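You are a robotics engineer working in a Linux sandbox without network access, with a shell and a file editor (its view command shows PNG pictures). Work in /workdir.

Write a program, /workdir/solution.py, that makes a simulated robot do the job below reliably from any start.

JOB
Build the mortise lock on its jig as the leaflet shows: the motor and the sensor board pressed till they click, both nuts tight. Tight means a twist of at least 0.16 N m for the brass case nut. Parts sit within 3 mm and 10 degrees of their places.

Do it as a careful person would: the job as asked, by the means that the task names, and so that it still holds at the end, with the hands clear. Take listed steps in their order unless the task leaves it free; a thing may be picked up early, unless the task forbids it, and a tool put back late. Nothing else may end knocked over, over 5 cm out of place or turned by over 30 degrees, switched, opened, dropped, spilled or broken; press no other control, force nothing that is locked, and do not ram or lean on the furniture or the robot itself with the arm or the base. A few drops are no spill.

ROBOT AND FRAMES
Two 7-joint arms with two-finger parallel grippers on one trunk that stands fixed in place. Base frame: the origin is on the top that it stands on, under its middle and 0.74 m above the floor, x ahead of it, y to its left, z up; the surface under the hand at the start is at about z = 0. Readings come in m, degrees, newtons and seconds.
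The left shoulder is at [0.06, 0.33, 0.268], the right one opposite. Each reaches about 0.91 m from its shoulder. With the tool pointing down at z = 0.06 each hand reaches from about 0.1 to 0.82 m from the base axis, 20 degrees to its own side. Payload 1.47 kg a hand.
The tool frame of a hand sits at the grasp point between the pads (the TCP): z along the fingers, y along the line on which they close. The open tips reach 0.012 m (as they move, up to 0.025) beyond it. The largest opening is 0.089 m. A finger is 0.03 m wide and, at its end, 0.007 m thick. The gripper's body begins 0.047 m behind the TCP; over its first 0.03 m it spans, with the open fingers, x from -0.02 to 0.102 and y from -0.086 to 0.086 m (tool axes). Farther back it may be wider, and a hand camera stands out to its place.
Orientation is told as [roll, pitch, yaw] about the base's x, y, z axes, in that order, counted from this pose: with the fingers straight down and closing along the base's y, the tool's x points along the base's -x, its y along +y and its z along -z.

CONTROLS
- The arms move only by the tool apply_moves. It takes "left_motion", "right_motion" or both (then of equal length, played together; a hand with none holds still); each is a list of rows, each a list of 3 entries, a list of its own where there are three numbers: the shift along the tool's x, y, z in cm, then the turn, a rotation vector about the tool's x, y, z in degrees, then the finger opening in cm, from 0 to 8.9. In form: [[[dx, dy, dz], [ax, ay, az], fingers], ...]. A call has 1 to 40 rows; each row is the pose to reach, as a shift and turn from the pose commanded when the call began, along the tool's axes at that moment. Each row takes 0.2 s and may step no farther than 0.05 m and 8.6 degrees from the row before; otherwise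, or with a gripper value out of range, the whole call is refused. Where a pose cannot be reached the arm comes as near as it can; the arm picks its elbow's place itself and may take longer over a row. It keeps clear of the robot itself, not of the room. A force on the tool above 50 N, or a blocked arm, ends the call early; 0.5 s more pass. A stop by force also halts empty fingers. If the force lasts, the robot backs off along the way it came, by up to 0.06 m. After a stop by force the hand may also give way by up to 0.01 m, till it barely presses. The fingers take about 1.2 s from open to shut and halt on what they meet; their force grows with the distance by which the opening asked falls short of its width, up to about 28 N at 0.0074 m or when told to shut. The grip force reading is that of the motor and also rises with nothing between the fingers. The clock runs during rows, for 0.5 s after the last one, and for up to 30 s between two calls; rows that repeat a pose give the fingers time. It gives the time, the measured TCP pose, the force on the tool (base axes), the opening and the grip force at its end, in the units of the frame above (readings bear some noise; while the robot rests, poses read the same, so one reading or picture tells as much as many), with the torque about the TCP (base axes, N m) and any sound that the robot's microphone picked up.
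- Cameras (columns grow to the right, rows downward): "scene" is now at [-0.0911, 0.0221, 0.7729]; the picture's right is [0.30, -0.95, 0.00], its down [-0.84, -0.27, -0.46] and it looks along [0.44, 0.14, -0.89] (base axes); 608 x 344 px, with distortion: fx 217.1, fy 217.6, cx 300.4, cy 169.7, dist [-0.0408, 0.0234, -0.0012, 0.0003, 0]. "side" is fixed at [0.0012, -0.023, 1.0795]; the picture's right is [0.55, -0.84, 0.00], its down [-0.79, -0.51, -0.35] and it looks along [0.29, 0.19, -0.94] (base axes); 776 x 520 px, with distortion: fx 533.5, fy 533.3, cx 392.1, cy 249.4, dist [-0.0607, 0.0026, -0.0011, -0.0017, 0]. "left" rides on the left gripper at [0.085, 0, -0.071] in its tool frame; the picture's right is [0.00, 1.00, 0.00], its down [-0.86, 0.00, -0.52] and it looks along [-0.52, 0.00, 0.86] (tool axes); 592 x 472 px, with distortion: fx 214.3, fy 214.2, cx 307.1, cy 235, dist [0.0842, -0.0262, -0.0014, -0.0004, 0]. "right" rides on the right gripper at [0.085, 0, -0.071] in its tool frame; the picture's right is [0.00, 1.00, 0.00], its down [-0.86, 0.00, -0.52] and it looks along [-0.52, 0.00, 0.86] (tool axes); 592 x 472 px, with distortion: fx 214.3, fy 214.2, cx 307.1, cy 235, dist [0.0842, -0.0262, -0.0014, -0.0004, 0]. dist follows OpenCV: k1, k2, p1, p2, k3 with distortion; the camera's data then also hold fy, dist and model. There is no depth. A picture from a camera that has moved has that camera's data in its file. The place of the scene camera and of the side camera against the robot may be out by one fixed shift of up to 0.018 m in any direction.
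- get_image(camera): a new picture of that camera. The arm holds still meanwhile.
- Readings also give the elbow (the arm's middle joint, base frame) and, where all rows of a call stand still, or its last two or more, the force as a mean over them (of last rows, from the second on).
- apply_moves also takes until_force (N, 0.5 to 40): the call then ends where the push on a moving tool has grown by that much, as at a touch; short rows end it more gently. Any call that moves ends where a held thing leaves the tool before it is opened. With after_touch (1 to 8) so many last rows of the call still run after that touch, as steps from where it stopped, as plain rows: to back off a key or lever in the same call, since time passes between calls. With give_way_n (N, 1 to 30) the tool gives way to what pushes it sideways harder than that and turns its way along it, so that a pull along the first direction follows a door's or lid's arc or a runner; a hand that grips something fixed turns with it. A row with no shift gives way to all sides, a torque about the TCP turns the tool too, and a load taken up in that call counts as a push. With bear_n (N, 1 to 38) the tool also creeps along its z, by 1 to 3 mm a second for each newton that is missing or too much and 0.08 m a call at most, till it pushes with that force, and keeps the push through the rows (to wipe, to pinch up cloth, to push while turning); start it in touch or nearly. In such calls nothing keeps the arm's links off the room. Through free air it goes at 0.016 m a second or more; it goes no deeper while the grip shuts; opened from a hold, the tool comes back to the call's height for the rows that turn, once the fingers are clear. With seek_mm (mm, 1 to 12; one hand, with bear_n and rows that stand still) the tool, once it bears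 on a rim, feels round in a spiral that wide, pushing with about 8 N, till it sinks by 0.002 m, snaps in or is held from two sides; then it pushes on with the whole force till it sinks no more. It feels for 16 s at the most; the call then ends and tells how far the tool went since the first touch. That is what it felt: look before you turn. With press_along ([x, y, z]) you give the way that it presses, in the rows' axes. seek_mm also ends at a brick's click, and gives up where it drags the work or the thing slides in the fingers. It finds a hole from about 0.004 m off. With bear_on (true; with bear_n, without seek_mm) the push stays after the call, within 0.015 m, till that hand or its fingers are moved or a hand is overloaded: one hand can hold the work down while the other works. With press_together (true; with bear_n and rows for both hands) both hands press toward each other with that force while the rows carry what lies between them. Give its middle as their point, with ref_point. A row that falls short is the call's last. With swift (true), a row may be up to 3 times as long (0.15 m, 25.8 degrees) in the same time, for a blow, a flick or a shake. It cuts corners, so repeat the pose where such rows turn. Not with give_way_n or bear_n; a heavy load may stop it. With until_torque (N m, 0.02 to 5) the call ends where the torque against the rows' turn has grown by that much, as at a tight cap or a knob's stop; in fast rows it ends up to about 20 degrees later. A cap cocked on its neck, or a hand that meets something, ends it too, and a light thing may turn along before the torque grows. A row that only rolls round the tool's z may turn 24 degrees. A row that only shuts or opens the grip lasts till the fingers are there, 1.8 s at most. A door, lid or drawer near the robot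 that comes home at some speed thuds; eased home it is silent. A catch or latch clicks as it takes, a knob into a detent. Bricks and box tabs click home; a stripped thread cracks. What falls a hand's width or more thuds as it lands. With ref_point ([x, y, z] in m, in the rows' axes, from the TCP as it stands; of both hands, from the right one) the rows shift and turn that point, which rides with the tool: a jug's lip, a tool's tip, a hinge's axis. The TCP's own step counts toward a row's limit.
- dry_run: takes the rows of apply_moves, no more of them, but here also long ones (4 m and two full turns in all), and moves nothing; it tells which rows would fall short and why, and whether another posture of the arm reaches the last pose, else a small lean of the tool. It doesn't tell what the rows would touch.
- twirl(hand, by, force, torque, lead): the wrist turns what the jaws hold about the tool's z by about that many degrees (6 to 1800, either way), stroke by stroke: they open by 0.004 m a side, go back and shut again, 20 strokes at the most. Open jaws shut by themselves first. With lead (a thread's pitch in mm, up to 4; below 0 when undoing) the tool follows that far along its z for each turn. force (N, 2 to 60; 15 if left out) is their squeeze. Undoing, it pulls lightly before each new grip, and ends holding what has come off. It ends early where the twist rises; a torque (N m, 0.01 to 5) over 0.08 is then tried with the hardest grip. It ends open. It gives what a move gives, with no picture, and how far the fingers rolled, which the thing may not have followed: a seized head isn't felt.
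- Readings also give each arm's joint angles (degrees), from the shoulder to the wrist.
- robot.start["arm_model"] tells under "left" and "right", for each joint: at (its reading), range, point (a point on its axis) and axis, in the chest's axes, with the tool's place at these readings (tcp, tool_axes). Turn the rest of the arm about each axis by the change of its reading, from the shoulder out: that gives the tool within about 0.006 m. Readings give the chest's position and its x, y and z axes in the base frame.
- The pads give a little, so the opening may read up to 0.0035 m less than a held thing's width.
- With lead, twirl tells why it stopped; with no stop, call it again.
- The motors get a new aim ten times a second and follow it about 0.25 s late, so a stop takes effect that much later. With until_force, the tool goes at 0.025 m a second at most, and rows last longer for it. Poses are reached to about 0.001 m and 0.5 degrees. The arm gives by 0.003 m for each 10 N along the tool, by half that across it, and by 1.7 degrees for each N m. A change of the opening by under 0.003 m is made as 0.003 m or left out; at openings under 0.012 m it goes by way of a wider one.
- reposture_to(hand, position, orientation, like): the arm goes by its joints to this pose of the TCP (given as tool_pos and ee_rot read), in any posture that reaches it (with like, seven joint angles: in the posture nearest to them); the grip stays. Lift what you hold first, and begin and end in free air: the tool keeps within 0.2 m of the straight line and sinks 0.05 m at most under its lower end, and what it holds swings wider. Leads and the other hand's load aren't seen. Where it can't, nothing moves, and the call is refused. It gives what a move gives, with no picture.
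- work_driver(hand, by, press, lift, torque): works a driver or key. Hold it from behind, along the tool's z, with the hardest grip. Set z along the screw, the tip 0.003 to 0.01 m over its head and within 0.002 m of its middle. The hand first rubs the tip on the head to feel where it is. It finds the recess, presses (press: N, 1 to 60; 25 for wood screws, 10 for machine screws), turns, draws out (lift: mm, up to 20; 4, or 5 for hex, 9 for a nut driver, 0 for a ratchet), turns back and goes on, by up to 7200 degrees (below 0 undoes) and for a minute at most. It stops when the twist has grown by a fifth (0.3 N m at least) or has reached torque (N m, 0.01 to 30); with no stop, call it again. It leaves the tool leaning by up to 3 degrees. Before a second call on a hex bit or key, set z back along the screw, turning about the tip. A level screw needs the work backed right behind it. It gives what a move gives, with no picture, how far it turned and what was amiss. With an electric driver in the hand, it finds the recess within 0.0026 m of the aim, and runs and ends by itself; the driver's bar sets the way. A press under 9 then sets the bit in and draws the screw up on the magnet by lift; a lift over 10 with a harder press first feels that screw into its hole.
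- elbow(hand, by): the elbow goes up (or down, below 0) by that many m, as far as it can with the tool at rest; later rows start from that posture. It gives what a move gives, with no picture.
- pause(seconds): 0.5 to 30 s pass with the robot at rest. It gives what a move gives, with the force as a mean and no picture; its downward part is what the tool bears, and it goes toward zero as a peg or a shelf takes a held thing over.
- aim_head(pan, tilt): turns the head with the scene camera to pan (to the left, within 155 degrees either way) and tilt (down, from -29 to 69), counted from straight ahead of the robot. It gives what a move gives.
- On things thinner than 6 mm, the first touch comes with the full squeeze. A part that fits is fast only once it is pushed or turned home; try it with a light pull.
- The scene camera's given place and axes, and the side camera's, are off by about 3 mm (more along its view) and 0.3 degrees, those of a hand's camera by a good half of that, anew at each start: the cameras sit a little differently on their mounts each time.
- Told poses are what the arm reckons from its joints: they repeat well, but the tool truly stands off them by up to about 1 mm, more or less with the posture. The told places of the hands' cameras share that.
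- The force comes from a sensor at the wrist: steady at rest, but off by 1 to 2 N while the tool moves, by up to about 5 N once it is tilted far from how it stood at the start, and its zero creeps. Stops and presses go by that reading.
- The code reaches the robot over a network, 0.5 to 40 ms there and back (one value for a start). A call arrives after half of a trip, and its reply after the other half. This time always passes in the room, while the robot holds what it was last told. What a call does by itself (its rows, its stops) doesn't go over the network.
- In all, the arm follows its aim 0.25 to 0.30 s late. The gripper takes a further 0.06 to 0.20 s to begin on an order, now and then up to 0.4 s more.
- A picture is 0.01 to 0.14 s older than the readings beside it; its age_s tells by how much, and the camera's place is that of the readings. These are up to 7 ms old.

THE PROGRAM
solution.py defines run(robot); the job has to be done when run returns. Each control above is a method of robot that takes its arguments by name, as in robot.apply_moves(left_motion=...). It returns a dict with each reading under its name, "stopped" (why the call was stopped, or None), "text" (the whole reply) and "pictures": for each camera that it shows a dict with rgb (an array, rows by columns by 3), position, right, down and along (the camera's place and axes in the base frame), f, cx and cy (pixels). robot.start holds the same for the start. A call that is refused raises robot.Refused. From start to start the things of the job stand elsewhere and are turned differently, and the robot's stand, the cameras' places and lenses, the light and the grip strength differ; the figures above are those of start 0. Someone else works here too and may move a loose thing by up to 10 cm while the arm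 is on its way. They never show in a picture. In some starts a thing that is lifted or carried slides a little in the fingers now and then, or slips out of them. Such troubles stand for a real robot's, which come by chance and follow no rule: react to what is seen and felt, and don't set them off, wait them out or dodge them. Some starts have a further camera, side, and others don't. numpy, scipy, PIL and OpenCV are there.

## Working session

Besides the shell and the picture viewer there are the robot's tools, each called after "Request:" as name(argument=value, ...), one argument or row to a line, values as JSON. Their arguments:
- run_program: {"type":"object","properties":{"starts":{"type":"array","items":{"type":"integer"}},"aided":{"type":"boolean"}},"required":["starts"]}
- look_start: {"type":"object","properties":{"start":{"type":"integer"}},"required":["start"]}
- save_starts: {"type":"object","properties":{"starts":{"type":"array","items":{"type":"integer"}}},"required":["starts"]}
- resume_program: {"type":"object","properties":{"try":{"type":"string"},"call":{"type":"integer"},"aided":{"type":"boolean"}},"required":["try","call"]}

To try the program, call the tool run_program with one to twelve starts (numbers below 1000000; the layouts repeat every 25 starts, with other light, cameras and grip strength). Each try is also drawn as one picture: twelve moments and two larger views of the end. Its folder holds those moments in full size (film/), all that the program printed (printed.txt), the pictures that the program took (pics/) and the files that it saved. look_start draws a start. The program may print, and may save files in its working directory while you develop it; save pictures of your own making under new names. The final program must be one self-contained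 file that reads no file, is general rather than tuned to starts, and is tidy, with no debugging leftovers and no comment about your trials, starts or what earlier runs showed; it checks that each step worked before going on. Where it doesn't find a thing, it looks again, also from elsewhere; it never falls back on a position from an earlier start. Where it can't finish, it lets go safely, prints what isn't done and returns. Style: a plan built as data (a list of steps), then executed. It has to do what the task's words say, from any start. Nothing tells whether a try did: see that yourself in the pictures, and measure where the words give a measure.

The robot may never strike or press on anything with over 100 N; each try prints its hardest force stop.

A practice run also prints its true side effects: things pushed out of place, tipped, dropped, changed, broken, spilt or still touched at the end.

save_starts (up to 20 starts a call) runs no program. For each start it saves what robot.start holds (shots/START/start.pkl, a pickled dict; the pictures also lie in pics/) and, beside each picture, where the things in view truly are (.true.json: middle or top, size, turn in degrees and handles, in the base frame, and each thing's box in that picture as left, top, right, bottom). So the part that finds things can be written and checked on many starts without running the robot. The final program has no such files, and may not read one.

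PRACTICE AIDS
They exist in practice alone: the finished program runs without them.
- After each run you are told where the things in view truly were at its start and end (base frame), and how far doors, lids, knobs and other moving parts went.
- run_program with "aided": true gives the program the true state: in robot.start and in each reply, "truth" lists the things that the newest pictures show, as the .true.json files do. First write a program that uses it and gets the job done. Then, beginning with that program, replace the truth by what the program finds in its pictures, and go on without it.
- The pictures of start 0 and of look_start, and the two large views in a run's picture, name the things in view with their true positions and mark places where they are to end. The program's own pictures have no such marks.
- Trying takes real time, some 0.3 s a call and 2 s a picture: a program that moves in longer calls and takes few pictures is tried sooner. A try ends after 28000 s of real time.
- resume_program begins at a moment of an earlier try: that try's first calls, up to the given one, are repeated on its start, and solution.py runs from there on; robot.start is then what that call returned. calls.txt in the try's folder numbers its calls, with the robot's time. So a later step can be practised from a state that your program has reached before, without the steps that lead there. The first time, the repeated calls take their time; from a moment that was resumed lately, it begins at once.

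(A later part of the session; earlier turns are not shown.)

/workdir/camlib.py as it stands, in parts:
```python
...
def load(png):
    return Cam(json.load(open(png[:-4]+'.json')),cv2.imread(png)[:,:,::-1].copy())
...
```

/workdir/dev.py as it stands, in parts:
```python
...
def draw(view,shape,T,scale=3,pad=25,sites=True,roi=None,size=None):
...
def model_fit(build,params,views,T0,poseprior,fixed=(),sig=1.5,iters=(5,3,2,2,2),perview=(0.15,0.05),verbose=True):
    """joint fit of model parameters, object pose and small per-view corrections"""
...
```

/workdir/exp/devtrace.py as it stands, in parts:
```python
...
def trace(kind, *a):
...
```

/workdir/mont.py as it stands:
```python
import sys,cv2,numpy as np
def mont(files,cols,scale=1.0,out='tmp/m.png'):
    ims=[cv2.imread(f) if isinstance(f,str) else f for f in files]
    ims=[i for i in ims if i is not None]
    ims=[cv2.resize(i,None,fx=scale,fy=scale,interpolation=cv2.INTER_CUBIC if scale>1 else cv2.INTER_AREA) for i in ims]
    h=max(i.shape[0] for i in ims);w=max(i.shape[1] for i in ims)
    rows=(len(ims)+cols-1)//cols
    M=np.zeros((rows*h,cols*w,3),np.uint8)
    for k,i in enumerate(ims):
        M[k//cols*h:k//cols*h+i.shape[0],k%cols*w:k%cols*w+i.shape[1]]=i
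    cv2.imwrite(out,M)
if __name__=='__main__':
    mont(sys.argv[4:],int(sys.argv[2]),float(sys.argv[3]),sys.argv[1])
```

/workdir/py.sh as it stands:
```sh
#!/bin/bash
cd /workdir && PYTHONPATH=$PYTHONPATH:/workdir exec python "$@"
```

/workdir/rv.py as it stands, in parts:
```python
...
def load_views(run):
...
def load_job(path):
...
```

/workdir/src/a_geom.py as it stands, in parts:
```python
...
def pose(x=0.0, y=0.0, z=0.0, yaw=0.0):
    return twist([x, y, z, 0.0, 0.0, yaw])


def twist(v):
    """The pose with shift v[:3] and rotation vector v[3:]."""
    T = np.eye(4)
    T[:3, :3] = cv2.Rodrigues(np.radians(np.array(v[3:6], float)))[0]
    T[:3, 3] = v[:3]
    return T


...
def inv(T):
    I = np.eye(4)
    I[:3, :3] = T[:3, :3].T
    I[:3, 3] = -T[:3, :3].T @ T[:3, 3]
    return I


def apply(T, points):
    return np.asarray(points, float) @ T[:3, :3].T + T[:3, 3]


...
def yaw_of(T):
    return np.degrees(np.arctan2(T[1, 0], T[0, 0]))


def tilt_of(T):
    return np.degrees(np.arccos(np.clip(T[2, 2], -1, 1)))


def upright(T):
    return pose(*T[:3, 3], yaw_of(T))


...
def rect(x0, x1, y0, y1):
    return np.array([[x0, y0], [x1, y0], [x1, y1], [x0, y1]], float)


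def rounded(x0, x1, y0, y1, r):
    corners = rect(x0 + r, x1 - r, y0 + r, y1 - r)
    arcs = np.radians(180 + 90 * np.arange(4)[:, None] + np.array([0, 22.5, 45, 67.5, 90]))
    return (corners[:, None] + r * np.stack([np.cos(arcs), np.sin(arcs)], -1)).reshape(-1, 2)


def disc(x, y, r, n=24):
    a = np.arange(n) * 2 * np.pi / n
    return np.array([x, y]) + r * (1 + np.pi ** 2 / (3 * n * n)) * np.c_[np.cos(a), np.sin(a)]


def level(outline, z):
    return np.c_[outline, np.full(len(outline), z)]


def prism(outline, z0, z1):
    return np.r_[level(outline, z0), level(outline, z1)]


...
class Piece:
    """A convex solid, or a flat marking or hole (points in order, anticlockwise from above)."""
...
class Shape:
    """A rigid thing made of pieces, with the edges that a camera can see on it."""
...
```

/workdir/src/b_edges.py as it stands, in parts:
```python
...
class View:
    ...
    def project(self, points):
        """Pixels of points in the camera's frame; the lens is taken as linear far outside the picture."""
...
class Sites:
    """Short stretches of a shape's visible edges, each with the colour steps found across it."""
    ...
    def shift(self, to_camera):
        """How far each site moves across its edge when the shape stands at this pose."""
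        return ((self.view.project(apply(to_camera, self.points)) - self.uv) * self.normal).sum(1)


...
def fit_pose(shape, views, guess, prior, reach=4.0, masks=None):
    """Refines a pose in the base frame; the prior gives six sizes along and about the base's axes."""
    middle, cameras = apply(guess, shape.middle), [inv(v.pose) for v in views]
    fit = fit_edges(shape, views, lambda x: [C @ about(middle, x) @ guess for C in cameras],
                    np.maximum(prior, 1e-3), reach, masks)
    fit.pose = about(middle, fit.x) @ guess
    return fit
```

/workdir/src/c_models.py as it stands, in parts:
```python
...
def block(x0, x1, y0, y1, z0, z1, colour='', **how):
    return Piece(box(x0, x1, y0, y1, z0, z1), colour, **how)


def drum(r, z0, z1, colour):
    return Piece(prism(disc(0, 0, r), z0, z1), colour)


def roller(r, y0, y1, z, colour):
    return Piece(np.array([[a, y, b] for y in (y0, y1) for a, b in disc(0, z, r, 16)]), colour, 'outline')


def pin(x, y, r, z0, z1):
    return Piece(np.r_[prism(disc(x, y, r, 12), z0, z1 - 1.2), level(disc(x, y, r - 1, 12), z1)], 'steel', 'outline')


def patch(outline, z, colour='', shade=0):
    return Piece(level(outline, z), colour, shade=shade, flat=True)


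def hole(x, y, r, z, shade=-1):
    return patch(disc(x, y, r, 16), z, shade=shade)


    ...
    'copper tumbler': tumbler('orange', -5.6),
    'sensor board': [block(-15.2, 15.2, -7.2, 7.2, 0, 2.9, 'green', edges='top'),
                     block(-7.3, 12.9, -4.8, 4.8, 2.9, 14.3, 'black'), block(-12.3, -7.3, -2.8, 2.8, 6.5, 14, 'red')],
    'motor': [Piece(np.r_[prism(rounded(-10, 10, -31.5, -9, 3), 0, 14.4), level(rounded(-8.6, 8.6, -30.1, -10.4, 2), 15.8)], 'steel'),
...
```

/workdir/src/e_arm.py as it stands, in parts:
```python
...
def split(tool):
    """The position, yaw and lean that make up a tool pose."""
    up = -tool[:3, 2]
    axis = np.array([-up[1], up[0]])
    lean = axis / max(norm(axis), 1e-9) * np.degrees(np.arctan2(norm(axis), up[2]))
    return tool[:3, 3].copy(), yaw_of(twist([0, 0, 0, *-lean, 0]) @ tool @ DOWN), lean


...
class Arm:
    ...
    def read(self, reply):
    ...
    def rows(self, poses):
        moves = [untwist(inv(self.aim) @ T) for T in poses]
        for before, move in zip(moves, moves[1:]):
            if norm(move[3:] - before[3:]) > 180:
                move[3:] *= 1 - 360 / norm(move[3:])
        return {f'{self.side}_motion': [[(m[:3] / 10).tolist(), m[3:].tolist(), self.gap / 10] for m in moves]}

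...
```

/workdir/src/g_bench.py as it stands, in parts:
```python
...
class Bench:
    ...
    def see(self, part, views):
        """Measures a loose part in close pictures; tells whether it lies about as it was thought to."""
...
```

View /workdir/tmp/v.jpg

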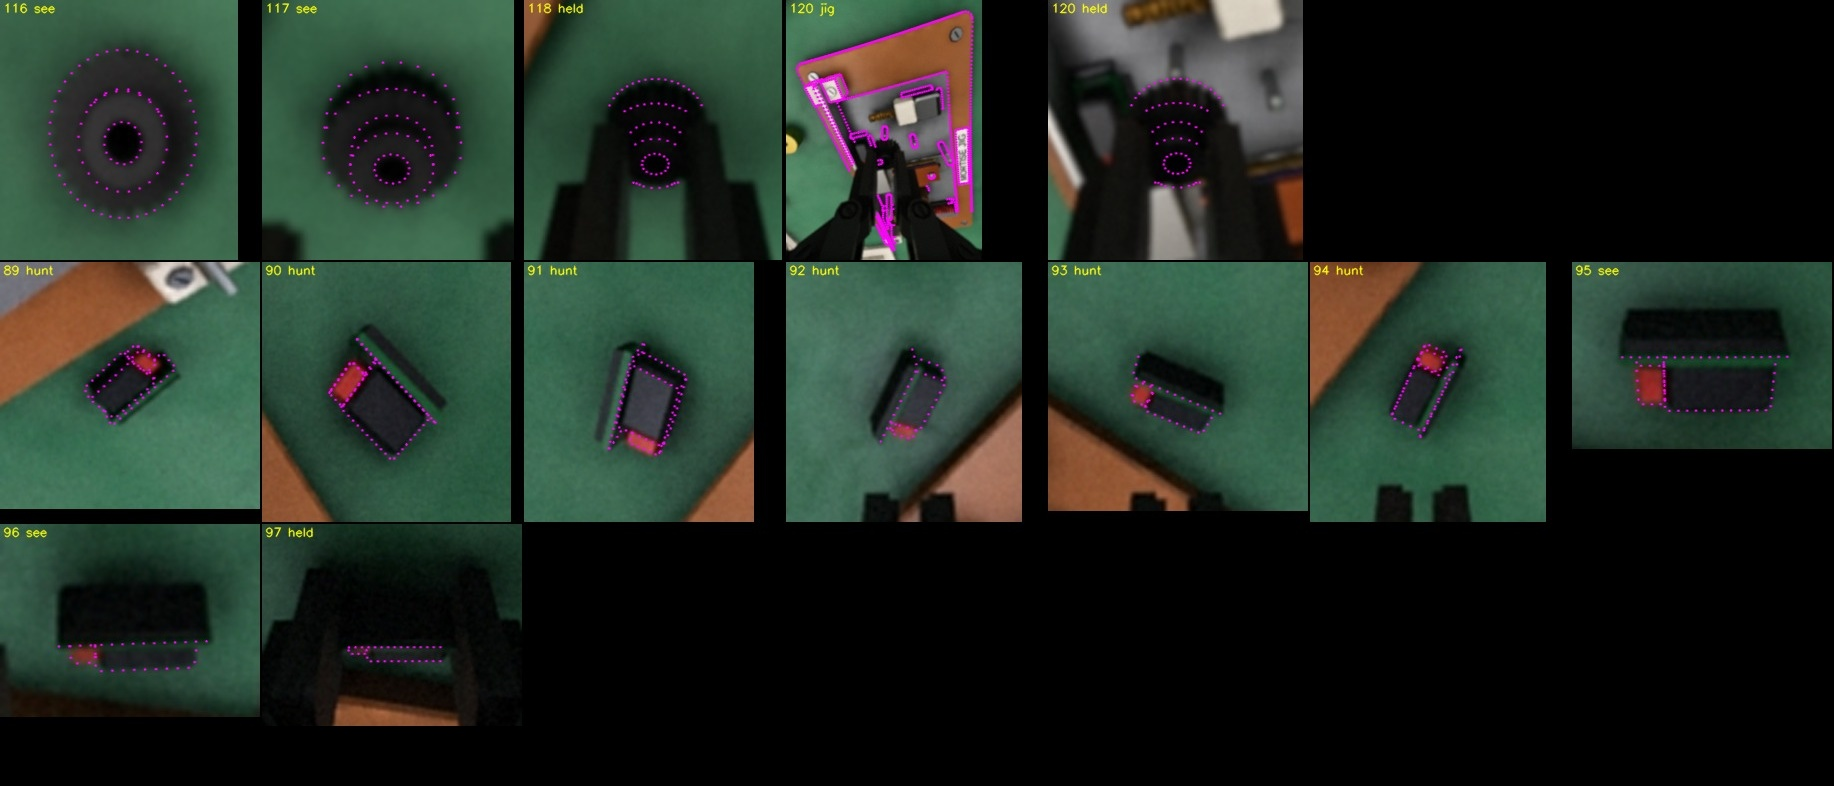

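```bash
cd /workdir; cat > tmp/scan.py <<'E'
import glob,re,sys
def nums(s): return [float(x) for x in re.findall(r'-?\d+\.?\d*(?:e-?\d+)?',s)]
for f in sorted(glob.glob('runs/0[12]*/trace.txt')):
    name=''
    for l in open(f):
        if '=====' in l: name=l.split('=====')[1].strip()
        if '] held' in l and 'err' in l:
            e=nums(l.split('err')[1])
            if abs(e[2])>1.7 or (e[4]>2 and 'spring' not in name) or abs(e[0])>2.2 or abs(e[1])>2.2: print(f[5:16],name,re.sub(' +',' ',l.strip())[:150])
        if 'slipped' in l or 'left the tool' in l: print(f[5:16],name,l.strip()[:150])
E
python tmp/scan.py | head -30
./py.sh - <<'E'
from rv import *
V=load_views('021_start1')
job,_=load_job(sorted(glob.glob('runs/021_start1/state_*'))[13])
part=[t for t in job.things if t.name=='sensor board'][0]
T=pose(315.37,0.8,7.91,-166)@twist([0,0,0,-99,0,0]);
for s in (1,-1):
    T=pose(315.37,0.8,7.91,-166)@twist([0,0,0,s*99,0,0]);f=fit_pose(part.shape,V[89:97],T,[2,2,2,5,5,5],5);print(s,f.match)
    if f.match>0.5: break
ims=[cv2.resize(np.clip((draw(v,part.shape,f.pose,pad=12,size=440,sites=False)/255.)**0.6*255,0,255).astype(np.uint8),(440,440)) for v in V[89:97]]
cv2.imwrite('tmp/v.jpg',np.vstack([np.hstack(ims[:4]),np.hstack(ims[4:])]));pickle.dump(f.pose,open('tmp/boardpose.pkl','wb'))
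E
```

```text
012_start1/ 2 dead bolt 1 cpu 12 [270 306s] held m 0.20 n 445 [ 1.08 -0.02 0.57 0.01 -1.99 -0.05] err [-12.7 1.09 -3.63 -1.91 2. ]
012_start1/ 2 dead bolt 2 cpu 13 [304 348s] held m 0.35 n 434 [ 0.87 0.45 0.04 -0.01 -0. 0.15] err [-9.57 5.07 -0.67 -0.15 0. ]
012_start1/ 2 dead bolt 2 cpu 13 [313 355s] held m 0.43 n 438 [ 0.07 -0.2 0.19 0.02 -1.48 0.42] err [-11.32 -0.71 0.42 -0.37 0. ]
012_start1/ 2 dead bolt 3 cpu 14 [347 396s] held m 0.44 n 420 [-0.97 0.36 -0.06 -0.01 0.03 -0.07] err [-8.09 4.79 -1.09 -0.03 0. ]
012_start1/ 2 dead bolt 3 cpu 14 [356 403s] held m 0.48 n 415 [-0.41 -0.18 -0.12 0.01 0.92 0.43] err [-9.32 -0.32 -1.17 -0.36 0. ]
012_start1/ 2 dead bolt 4 cpu 14 [390 444s] held m 0.44 n 423 [-0.65 0.2 -0.04 -0.01 0.01 0.11] err [-8.17 4.94 -0.88 -0.11 0. ]
012_start1/ 2 dead bolt 4 cpu 14 [399 452s] held m 0.43 n 430 [-0.4 -0.04 -0.15 0. -1.55 0.16] err [-9.61 0.1 0.27 -0.26 0. ]
012_start1/ 2 dead bolt 5 cpu 15 [433 492s] held m 0.43 n 421 [-1.25 0.29 -0.1 -0. 0. -0.28] err [-8.66 4.54 -0.74 0.38 0. ]
012_start1/ 2 dead bolt 5 cpu 15 [442 498s] held m 0.45 n 426 [-0.31 -0.11 -0.09 0.01 -1.61 0.33] err [-10.18 -0.08 -0.35 -0.25 0. ]
014_start1/ 14 nut 0 cpu 18 [661 700s]   play left 10  stopped in row 5 (left hand): the held thing left the tool; the commanded pose is now the  [291.8  113.4   92.4   65.8    0
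016_start0/ 8 motor 1 cpu 28 [430 446s] held m 0.70 n 253 [ 0.09 0.01 0.19 -0.01 0.39 0.08] err [ 0.76 0.24 -2.18 0.55 0. ]
016_start2/ 2 dead bolt 0 cpu 22 [214 223s] held m 0.47 n 698 [-0.39 -0.11 0.61 0.02 -2.71 -0.13] err [ 1.55 -0.32 -2.97 0.25 0. ]
016_start2/ 3 follower 1 cpu 29 [263 280s] held m 0.32 n 312 [-0.49 0.18 -0.09 0. -0.04 0.66] err [-0.43 0.87 -1.87 -0.26 0. ]
016_start2/ 8 motor 0 cpu 34 [464 483s] held m 0.63 n 249 [ 0.13 -0.03 0.21 0.01 0.26 -0.13] err [ 0.94 -1.06 -2.17 0.01 0. ]
016_start3/ 3 follower 0 cpu 25 [258 273s] held m 0.31 n 327 [-0.67 -0.04 -0.1 0. -0.02 0.81] err [-0.57 1.37 -1.84 -0.38 0. ]
016_start3/ 4 brass tumbler 2 cpu 28 [323 335s]   play left 5  stopped in row 3 (left hand): the held thing left the tool; the commanded pose is now the  [409.8 374.6  60.1 175.7   0.1] m
016_start3/ 4 brass tumbler 2 cpu 28 <run_path>.Setback: the left arm did not get through: stopped in row 3 (left hand): the held thing left the tool; the commanded pose is now the measur
016_start5/ 5 blue tumbler 0 cpu 28 [348 365s] held m 0.60 n 321 [ 0.56 -0.12 0.49 0. -1.65 -0.27] err [ 0.01 -0.25 1.62 0.31 3. ]
016_start5/ 6 copper tumbler 0 cpu 28 [378 393s]   play left 15  stopped in row 6 (left hand): the held thing left the tool; the commanded pose is now the  [ 377.1  296.8   89.7 -179.1    
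018_start3/ 3 follower 0 cpu 19 [235 246s] held m 0.33 n 317 [-0.41 -0.01 -0.07 -0. -0.02 1.59] err [-0.87 1.68 -1.82 0.27 0. ]
018_start6/ 8 motor 0 cpu 26 [442 438s] held m 0.52 n 240 [-0.6 -0.06 -0.02 0. 0.07 1.03] err [ 0.43 0.35 -1.83 -1.33 0. ]
018_start6/ 8 motor 0 cpu 26 [452 445s] held m 0.59 n 241 [-0.2 -0.01 -0.17 0.01 0.44 0.02] err [ 0.88 -0.83 -1.86 -1.15 0. ]
018_start7/ 8 motor 0 cpu 28 [518 535s] held m 0.58 n 249 [-0.97 0.52 -0.06 -0.01 0.08 -1.45] err [ 0.35 0.38 -2.03 1.75 0. ]
018_start7/ 8 motor 0 cpu 28 [527 540s] held m 0.65 n 244 [ 0.04 0.07 0.1 -0.01 0.64 0.02] err [ 1.45 -0.34 -2.3 1.23 0. ]
018_start8/ 2 dead bolt 0 cpu 16 [191 199s] held m 0.51 n 676 [ 1.06 -0.1 0.25 0.01 -1.32 0.05] err [-0.5 -0.74 1.14 -0.14 4. ]
018_start8/ 8 motor 0 cpu 25 [437 448s] held m 0.64 n 250 [-0.84 -0.09 -0.04 0. 0.07 0.72] err [-1.08 -1.07 -1.73 -0.82 0. ]
018_start8/ 8 motor 0 cpu 25 [447 457s] held m 0.65 n 249 [ 0.08 -0.02 0.25 0.01 0.33 -0.19] err [ 0.93 -1. -2.42 -0.53 0. ]
021_start1/ 7 sensor board 0 cpu 39 [443 447s]   play left 8  stopped in row 8 (left hand): the held thing left the tool; the commanded pose is now the  [ 272.1   121.7    84.1  -179.9  
021_start1/ 7 sensor board 0 cpu 39 [443 447s] note SETBACK the sensor board slipped in the fingers
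021_start1/ 7 sensor board 10 cpu 69 [691 688s]   play left 3  stopped in row 3 (left hand): the held thing left the tool; the commanded pose is now the  [317.6    6.9   57.7   89.95   6.
1 0.6135785229492454
```

View /workdir/tmp/v.jpg

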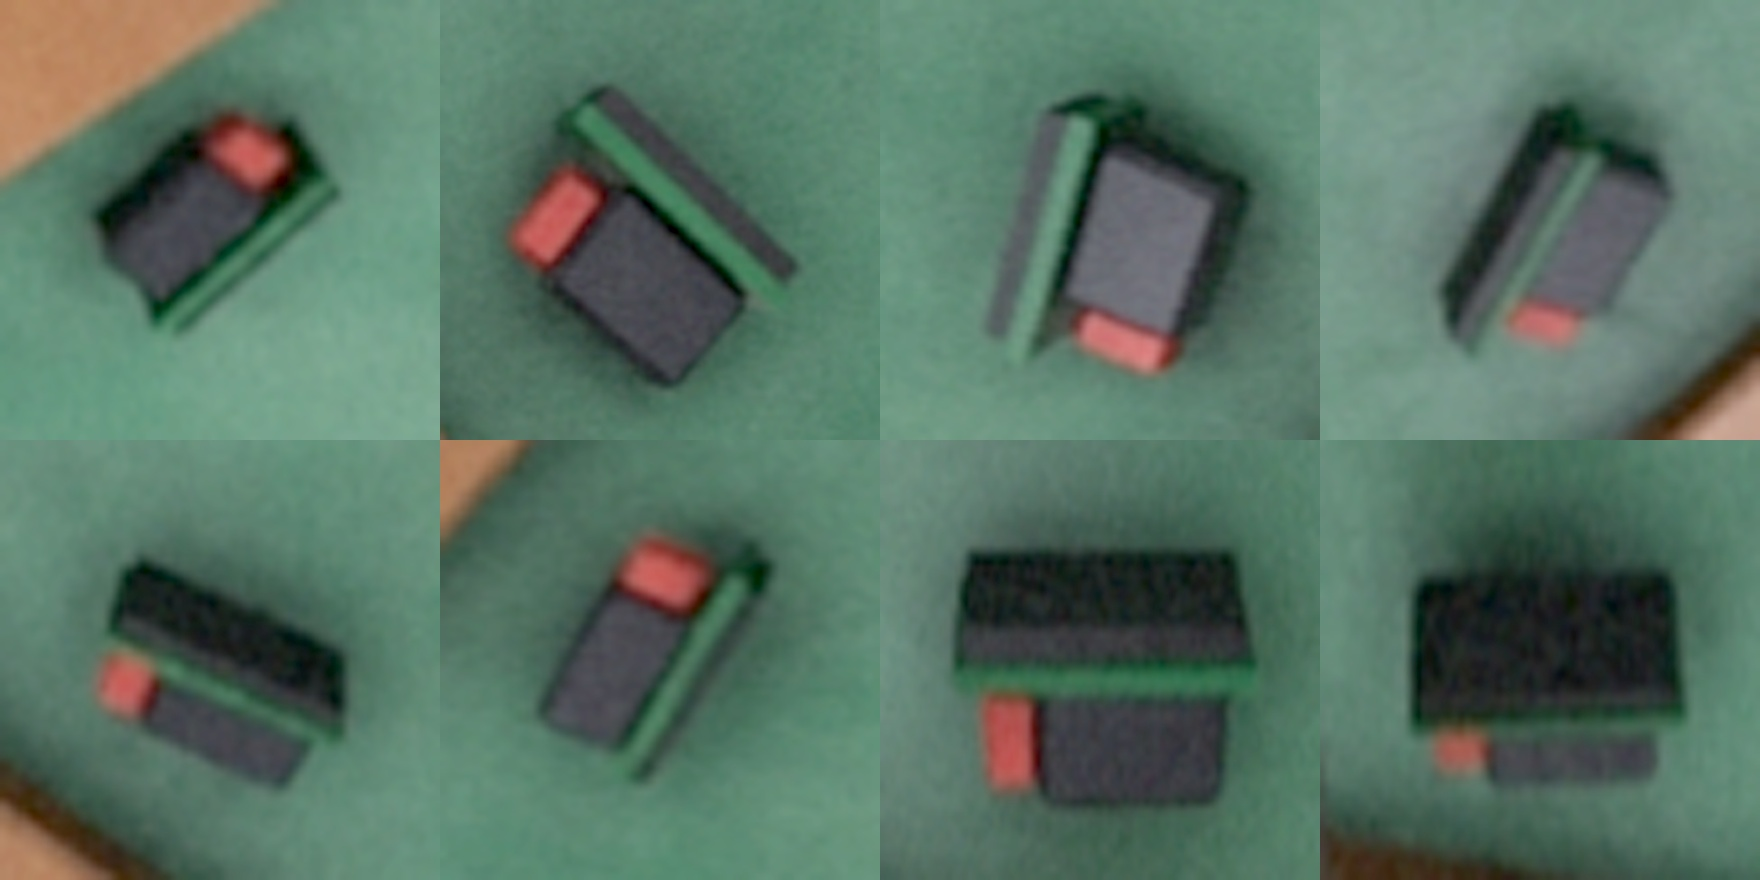

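```bash
cd /workdir; sed -n 28,60p dev.py; python - <<'E'
import json,glob
seen=set()
for f in glob.glob('/workdir/shots/*/pics/*.true.json')+glob.glob('/workdir/shots/*/*.true.json'):
    for t in json.load(open(f)):
        if t['name'] not in seen: seen.add(t['name']);print(t['name'],t.get('size'),t.get('centre',t.get('top')))
E
```

```text
    """joint fit of model parameters, object pose and small per-view corrections"""
    names=[k for k in params if k not in fixed];P=dict(params);T=T0.copy();nv=len(views);D=np.zeros((nv,6));Tt=np.zeros(6)
    for width in iters:
        shape=Shape(build(P));n=len(names)+6+6*nv
        dV=[(np.concatenate([p.points for p in build({**P,k:P[k]+0.02})])-shape.points) for k in names]
        Js=[];S=[]
        for vi,v in enumerate(views):
            C=twist(D[vi])@inv(v.pose)@T
            s=Sites(v,shape,C,width);S.append(s);J=np.zeros((len(s.t),n))
            for k,dv in enumerate(dV):
                dp=dv[shape.i[s.edge]]*(1-s.t[:,None])+dv[shape.j[s.edge]]*s.t[:,None]
                if np.any(dp): J[:,k]=((v.project(apply(C,s.points+dp))-s.uv)*s.normal).sum(1)/0.02
            for k,d in enumerate(0.02*np.eye(6)):
                J[:,len(names)+k]=s.shift(C@twist(d))/0.02
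                J[:,len(names)+6+6*vi+k]=s.shift(twist(d)@C)/0.02
            Js.append(J)
        J=np.concatenate(Js);off=np.concatenate([s.offset for s in S]);st=np.concatenate([s.strength for s in S]);ln=np.concatenate([s.length for s in S])
        prior=np.r_[[sig]*len(names),np.maximum(poseprior,1e-3),([perview[0]]*3+[perview[1]]*3)*nv]
        cur=np.r_[[P[k]-params[k] for k in names],Tt,D.ravel()];x=np.zeros(n)
        for sigma in np.geomspace(width/2,0.55,8):
            miss=off-(J@x)[:,None];like=st*np.exp(-0.5*(miss/sigma)**2);share=like/(like.sum(1,keepdims=True)+0.25);w=ln/5/sigma**2
            H=(J.T*w*share.sum(1))@J+np.diag(prior**-2.)
            x=x+np.linalg.solve(H,J.T@(w*(share*miss).sum(1))-(x+cur)/prior**2)
        for k,nm in enumerate(names):P[nm]+=x[k]
        T=T@twist(x[len(names):len(names)+6]);Tt+=x[len(names):len(names)+6];D+=x[len(names)+6:].reshape(nv,6)
    sd=np.sqrt(np.diag(np.linalg.inv(H)))
    match=(st*np.exp(-0.5*(miss/0.7)**2)).max(1)@ln/ln.sum()
    if verbose:
        print('match',round(match,3),'pose',untwist(T))
        print(', '.join(f'{k}={P[k]:.2f}'+(f'(±{sd[i]:.1f})' if sd[i]>0.12 else '') for i,k in enumerate(names)))
    return P,T,DTraceback (most recent call last):
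  File "<stdin>", line 5, in <module>
TypeError: string indices must be integers, not 'str'
```

```bash
cd /workdir; python - <<'E'
import json,glob
seen=set()
for f in glob.glob('/workdir/shots/*/pics/*.true.json')+glob.glob('/workdir/shots/*/*.true.json'):
    d=json.load(open(f));d=d['things'] if isinstance(d,dict) else d
    for t in d:
        if t['name'] not in seen: seen.add(t['name']);print(t['name'],t.get('size'),t.get('centre',t.get('top')))
E
./py.sh - <<'E'
from rv import *
V=load_views('021_start1');T=pickle.load(open('tmp/boardpose.pkl','rb'))
def build(p): return [block(-p['bx'],p['bx'],-p['by'],p['by'],0,p['h0'],'black'),block(-p['gx'],p['gx'],-p['gy'],p['gy'],p['h0'],p['h1'],'green'),block(p['x0'],p['x1'],-p['sy'],p['sy'],p['h1'],p['h2'],'black'),block(p['r0'],p['x0'],-p['ry'],p['ry'],p['r1'],p['r2'],'red')]
P=dict(bx=15,by=7,h0=2.4,gx=15.2,gy=7.2,h1=4.5,x0=-7.3,x1=12.9,sy=4.8,h2=16,r0=-12.3,ry=2.8,r1=8,r2=15.6)
T=T@pose(z=-1.7)
P,T,D=model_fit(build,P,V[89:97],T,[2,2,2,3,3,3],iters=(4,3,3,2,2,2),perview=(0.3,0.1))
sh=Shape(build(P));print('low',apply(T,sh.points)[:,2].min(),tilt_of(T))
ims=[cv2.resize(np.clip((draw(v,sh,T,pad=12,size=440)/255.)**0.6*255,0,255).astype(np.uint8),(440,440)) for v in V[89:97]]
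cv2.imwrite('tmp/v.jpg',np.vstack([np.hstack(ims[:4]),np.hstack(ims[4:])]))
E
```

```text
brass latch bolt [0.024, 0.062, 0.017] [0.2, 0.282, 0.009]
red bolt spring [0.011, 0.026, 0.011] [0.397, 0.246, 0.006]
bronze follower [0.052, 0.025, 0.019] [0.322, 0.401, 0.01]
steel dead bolt [0.034, 0.088, 0.018] [0.274, 0.602, 0.009]
brass tumbler plate [0.026, 0.048, 0.004] [0.412, 0.372, 0.018]
blue tumbler plate [0.026, 0.048, 0.004] [0.415, 0.424, 0.018]
copper tumbler plate [0.026, 0.048, 0.004] [0.418, 0.475, 0.018]
large white gear [0.034, 0.034, 0.016] [0.366, -0.022, 0.008]
small black gear [0.024, 0.024, 0.016] [0.151, 0.203, 0.008]
yellow spacer sleeve [0.013, 0.013, 0.02] [0.492, 0.188, 0.01]
mortise case cover [0.2, 0.097, 0.028] [0.501, -0.126, 0.014]
square handle bar [0.008, 0.008, 0.064] [0.442, 0.598, 0.04]
brass case nut [0.024, 0.024, 0.018] [0.168, -0.225, 0.009]
worm drive motor [0.02, 0.063, 0.016] [0.169, 0.086, 0.008]
match 0.696 pose [ 315.25    1.22    7.77   14.28 -129.28 -110.38]
bx=14.27, by=6.11, h0=0.05, gx=14.34, gy=6.49, h1=2.35, x0=-7.47, x1=12.65, sy=5.01(±0.1), h2=14.05, r0=-12.04, ry=3.10(±0.2), r1=6.64(±0.1), r2=13.40(±0.1)
low 0.5207811524817716 98.9097085226755
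```

View /workdir/tmp/v.jpg

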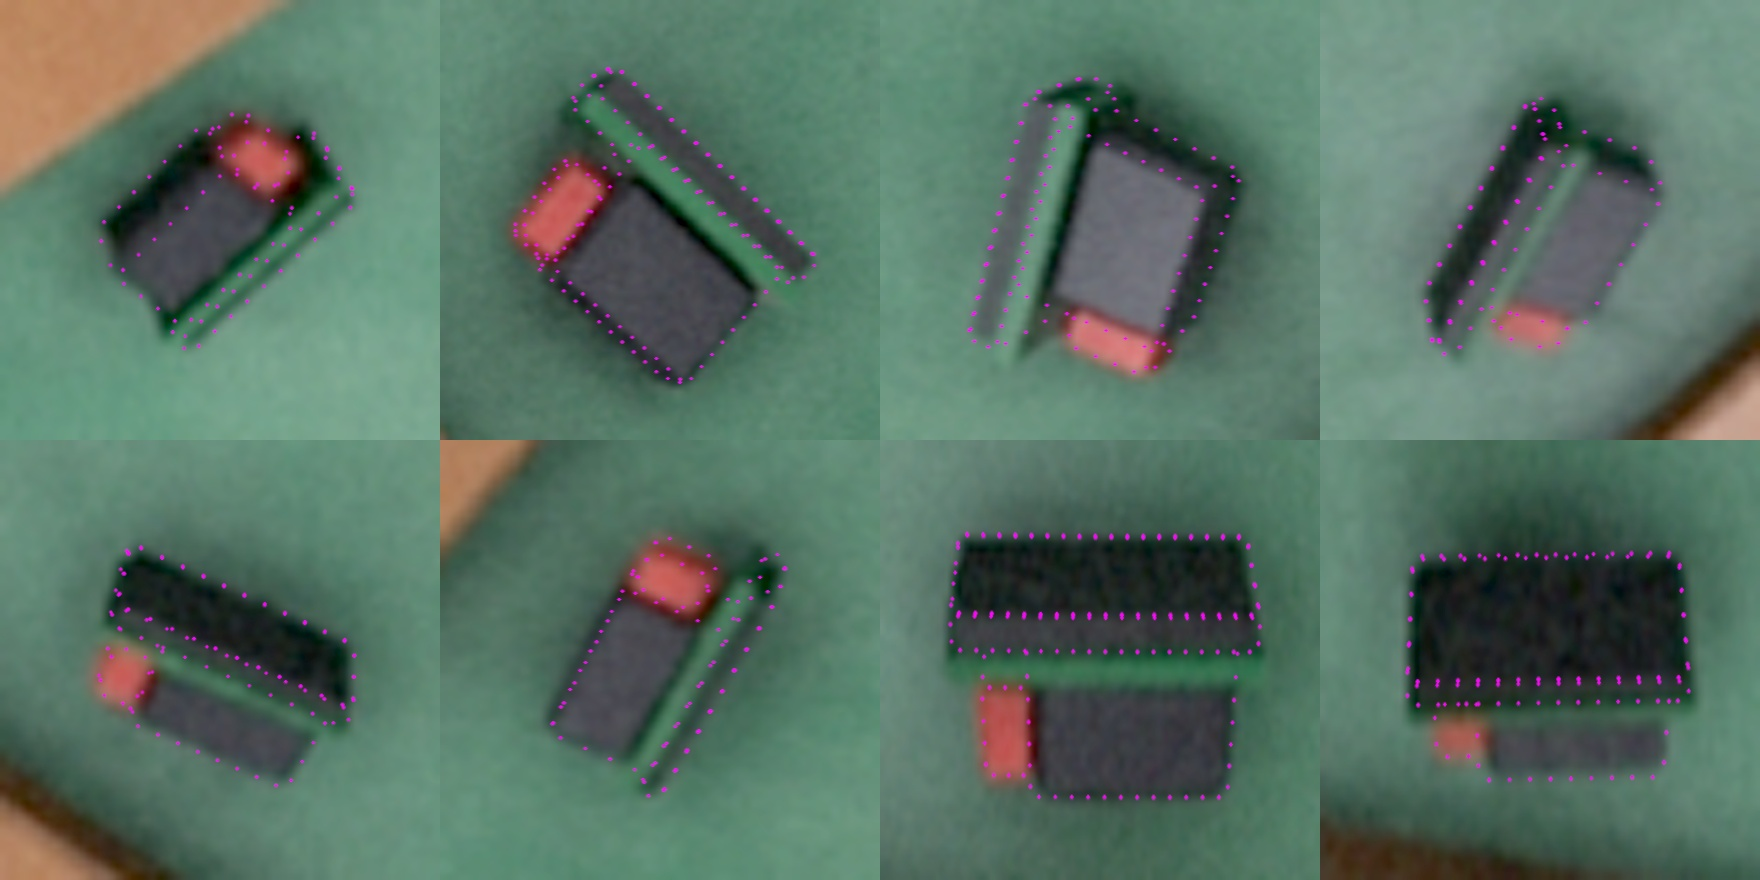

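```bash
cd /workdir; python - <<'E'
def sub(f,a,b):
    s=open(f).read();assert s.count(a)==1,(f,a,s.count(a));open(f,'w').write(s.replace(a,b))
sub('src/c_models.py',"""[block(-15.2, 15.2, -7.2, 7.2, 0, 2.9, 'green', edges='top'),
                     block(-7.3, 12.9, -4.8, 4.8, 2.9, 14.3, 'black'), block(-12.3, -7.3, -2.8, 2.8, 6.5, 14, 'red')],""",
"""[block(-14.4, 14.4, -6.4, 6.4, 0, 2.3, 'black'), block(-15.1, 15.1, -7.1, 7.1, 2.3, 4, 'green', edges='top'),
                     block(-7.4, 12.7, -4.9, 4.9, 4, 14, 'black'), block(-12.2, -7.4, -3, 3, 6.6, 13.5, 'red')],""")
E
cat > tmp/collect.py <<'E'
# gather cropped see/held views of standing parts for model fitting
from rv import *
import sys,collections
out=collections.defaultdict(list)
for run in sys.argv[1:]:
    V=load_views(run);states=sorted(glob.glob(f'runs/{run}/state_*'))
    pics=[pickle.load(open(s,'rb'))['pics'] for s in states]+[len(V)-1];done=collections.Counter()
    for s,a,b in zip(states,pics,pics[1:]):
        job,step=load_job(s);vs=V[a+1:b+1]
        part=next(t for t in job.things if t.name==step.part and t not in job.fitted)
        if part.pose is None or len(vs)<3 or not vs[2].m['held'] or tilt_of(part.pose)>5 or done[part.name]>1: continue
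        part.pose=upright(part.pose)
        if abs(part.pose[2,3]-part.foot)>3: part.foot=0
        part.pose[2,3]=part.foot
        if not job.see(part,vs[:2]): continue
        done[part.name]+=1
        G=vs[2].tool@vs[2].m['hold'];G=pose(*G[:2,3],part.foot,yaw_of(G))
        out[part.name].append((run,[v.index for v in vs[:3]],part.pose.copy(),G))
pickle.dump(dict(out),open(f'tmp/inst_{sys.argv[1]}.pkl','wb'))
E
(./py.sh tmp/collect.py 018_start3 018_start4 018_start6 016_start0 021_start1 &  ./py.sh tmp/collect.py 018_start7 018_start8 016_start2 016_start5 & wait) 2>&1 | tail -5
cat > tmp/multi.py <<'E'
from rv import *
import collections
INST=collections.defaultdict(list)
for f in glob.glob('tmp/inst_*.pkl'):
    for k,v in pickle.load(open(f,'rb')).items(): INST[k]+=v
def instances(names):
    runs=sorted({i[0] for n in names for i in INST[n]});out=collections.defaultdict(list)
    for run in runs:
        V=load_views(run)
        for n in names:
            for r,idx,T,G in INST[n]:
                if r==run: out[n].append(([V[i] for i in idx],T,G))
    return out
def multi_fit(build,params,inst,fixed=(),sig=1.0,iters=(3,3,2,2),spin=True):
    names=[k for k in params if k not in fixed];P=dict(params);m=len(names)
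    views=[v for vs,T,G in inst for v in vs];Ts=[X.copy() for vs,T,G in inst for X in (T,T,G)];own=[i for i in range(len(inst)) for _ in range(3)]
    n=m+3*len(inst)+3*len(views);X=np.zeros(n)
    prior=np.r_[[sig]*m,[2,2,3 if spin else 1e-3]*len(inst),[0.2,0.2,0.01,0.2,0.2,0.01,0.3,0.3,1.5 if spin else 0.01]*len(inst)]
    for width in iters:
        shape=Shape(build(P));dV=[(np.concatenate([p.points for p in build({**P,k:P[k]+0.02})])-shape.points) for k in names];Js=[];S=[]
        for vi,v in enumerate(views):
            a,b=m+3*own[vi],m+3*len(inst)+3*vi;d=X[a:a+3]+X[b:b+3]
            T=Ts[vi] if vi%3<2 else pose(*Ts[vi-1][:3,3],yaw_of(Ts[vi]) if not spin else yaw_of(Ts[vi])) if not spin else Ts[vi]
            C=inv(v.pose)@pose(d[0],d[1])@T@pose(yaw=d[2]);s=Sites(v,shape,C,width);S.append(s);J=np.zeros((len(s.t),n))
            for k,dv in enumerate(dV):
                dp=dv[shape.i[s.edge]]*(1-s.t[:,None])+dv[shape.j[s.edge]]*s.t[:,None]
                if np.any(dp): J[:,k]=((v.project(apply(C,s.points+dp))-s.uv)*s.normal).sum(1)/0.02
            for k,e in enumerate(0.02*np.eye(3)):
                J[:,a+k]=J[:,b+k]=s.shift(inv(v.pose)@pose(d[0]+e[0],d[1]+e[1])@T@pose(yaw=d[2]+e[2]))/0.02
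            Js.append(J)
        J=np.concatenate(Js);off=np.concatenate([s.offset for s in S]);st=np.concatenate([s.strength for s in S]);ln=np.concatenate([s.length for s in S]);x=np.zeros(n)
        for sigma in np.geomspace(width/2,0.55,8):
            miss=off-(J@x)[:,None];like=st*np.exp(-0.5*(miss/sigma)**2);share=like/(like.sum(1,keepdims=True)+0.25);w=ln/5/sigma**2/4
            H=(J.T*w*share.sum(1))@J+np.diag(prior**-2.)
            x=x+np.linalg.solve(H,J.T@(w*(share*miss).sum(1))-(x+X)/prior**2)
        X+=x
        for k,nm in enumerate(names):P[nm]+=x[k]
    match=(st*np.exp(-0.5*(miss/0.7)**2)).max(1)@ln/ln.sum()
    print('match',round(match,3),', '.join(f'{k}={P[k]:.1f}' for k in names))
    poses=[pose(*(X[m+3*own[vi]:][:2]+X[m+3*len(inst)+3*vi:][:2]))@Ts[vi]@pose(yaw=X[m+3*own[vi]+2]+X[m+3*len(inst)+3*vi+2]) for vi in range(len(views))]
    return P,views,poses
def sheet(shape,views,poses,which,size=300):
    ims=[]
    for i in which:
        im=np.clip((draw(views[i],shape,poses[i],pad=8,size=size)/255.)**0.7*255,0,255).astype(np.uint8);o=np.zeros((size+4,size+4,3),np.uint8);o[:im.shape[0],:im.shape[1]]=im;ims.append(o)
    return np.hstack(ims)
E
cat > tmp/m1.py <<'E'
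exec(open('tmp/multi.py').read())
I=instances(['motor','black gear','follower','dead bolt']);rows=[]
M={'motor':(lambda p:[Piece(np.r_[prism(rounded(-p['w'],p['w'],p['y0'],p['y1'],3),0,p['h0']),level(rounded(-p['t'],p['t'],p['ty0'],p['ty1'],2),p['h1'])],'steel'),block(-p['ww'],p['ww'],p['y1'],p['y2'],0,p['h2'],'white'),roller(p['r'],p['y2'],p['y3'],p['z'],'brass')],dict(w=10,y0=-31.5,y1=-9,h0=13.4,t=8.6,ty0=-30.1,ty1=-10.4,h1=14.8,ww=10,y2=7.3,h2=15,r=2.9,y3=31.5,z=8.5)),
'black gear':(lambda p:[drum(p['r'],0,p['h'],'black'),drum(p['rh'],p['h'],p['h2'],'black'),hole(0,0,p['ro'],p['h2'])],dict(r=11.9,h=10.1,rh=6.9,h2=16,ro=2.9)),
'follower':(lambda p:[drum(p['r'],0,p['h'],'bronze'),block(p['x'],-11.8,-p['w'],p['w'],p['z0'],p['z1'],'bronze'),patch(rect(-p['s'],p['s'],-p['s'],p['s']),p['h'],shade=-1)],dict(r=12.2,h=18.8,x=-39,w=3.9,z0=12,z1=16.9,s=4.25)),
'dead bolt':(lambda p:[block(-p['w'],p['w'],p['y1'],p['y2'],0,p['h'],'steel'),block(-p['w2'],p['w2'],p['y0'],p['y1'],0,p['h2'],'steel'),pin(0,p['py'],2.9,3.9,p['ph']),patch(np.r_[disc(0,p['s1'],p['sr'],16)[:9],disc(0,p['s0'],p['sr'],16)[np.r_[8:16,0]]],p['h2'])],dict(w=16.9,y1=22,y2=44,h=13.6,w2=12.9,y0=-44,h2=3.9,py=2.9,ph=17.5,s1=-25,s0=-35.6,sr=3.4))}
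for n,(b,P) in M.items():
    print(n,len(I[n]));multi_fit(b,P,I[n],fixed=list(P),spin=n!='black gear');P,v,T=multi_fit(b,P,I[n],spin=n!='black gear')
    rows.append(sheet(Shape(b(P)),v,T,[0,1,2,12,13,14]))
cv2.imwrite('tmp/v.jpg',np.vstack(rows))
E
./py.sh tmp/m1.py
```

```text
motor 9
match 0.588 
match 0.695 w=9.2, y0=-31.0, y1=-9.1, h0=12.9, t=9.2, ty0=-29.7, ty1=-10.8, h1=14.9, ww=10.1, y2=7.0, h2=14.6, r=2.3, y3=31.7, z=8.5
black gear 8
match 0.563 
match 0.592 r=12.1, h=9.5, rh=6.5, h2=15.7, ro=2.9
follower 13
match 0.669 
match 0.669 r=12.1, h=18.8, x=-39.2, w=3.8, z0=12.3, z1=17.1, s=4.2
dead bolt 12
match 0.7 
match 0.72 w=16.7, y1=22.5, y2=44.0, h=13.3, w2=12.9, y0=-44.0, h2=3.5, py=2.8, ph=17.2, s1=-25.3, s0=-35.9, sr=3.4
```

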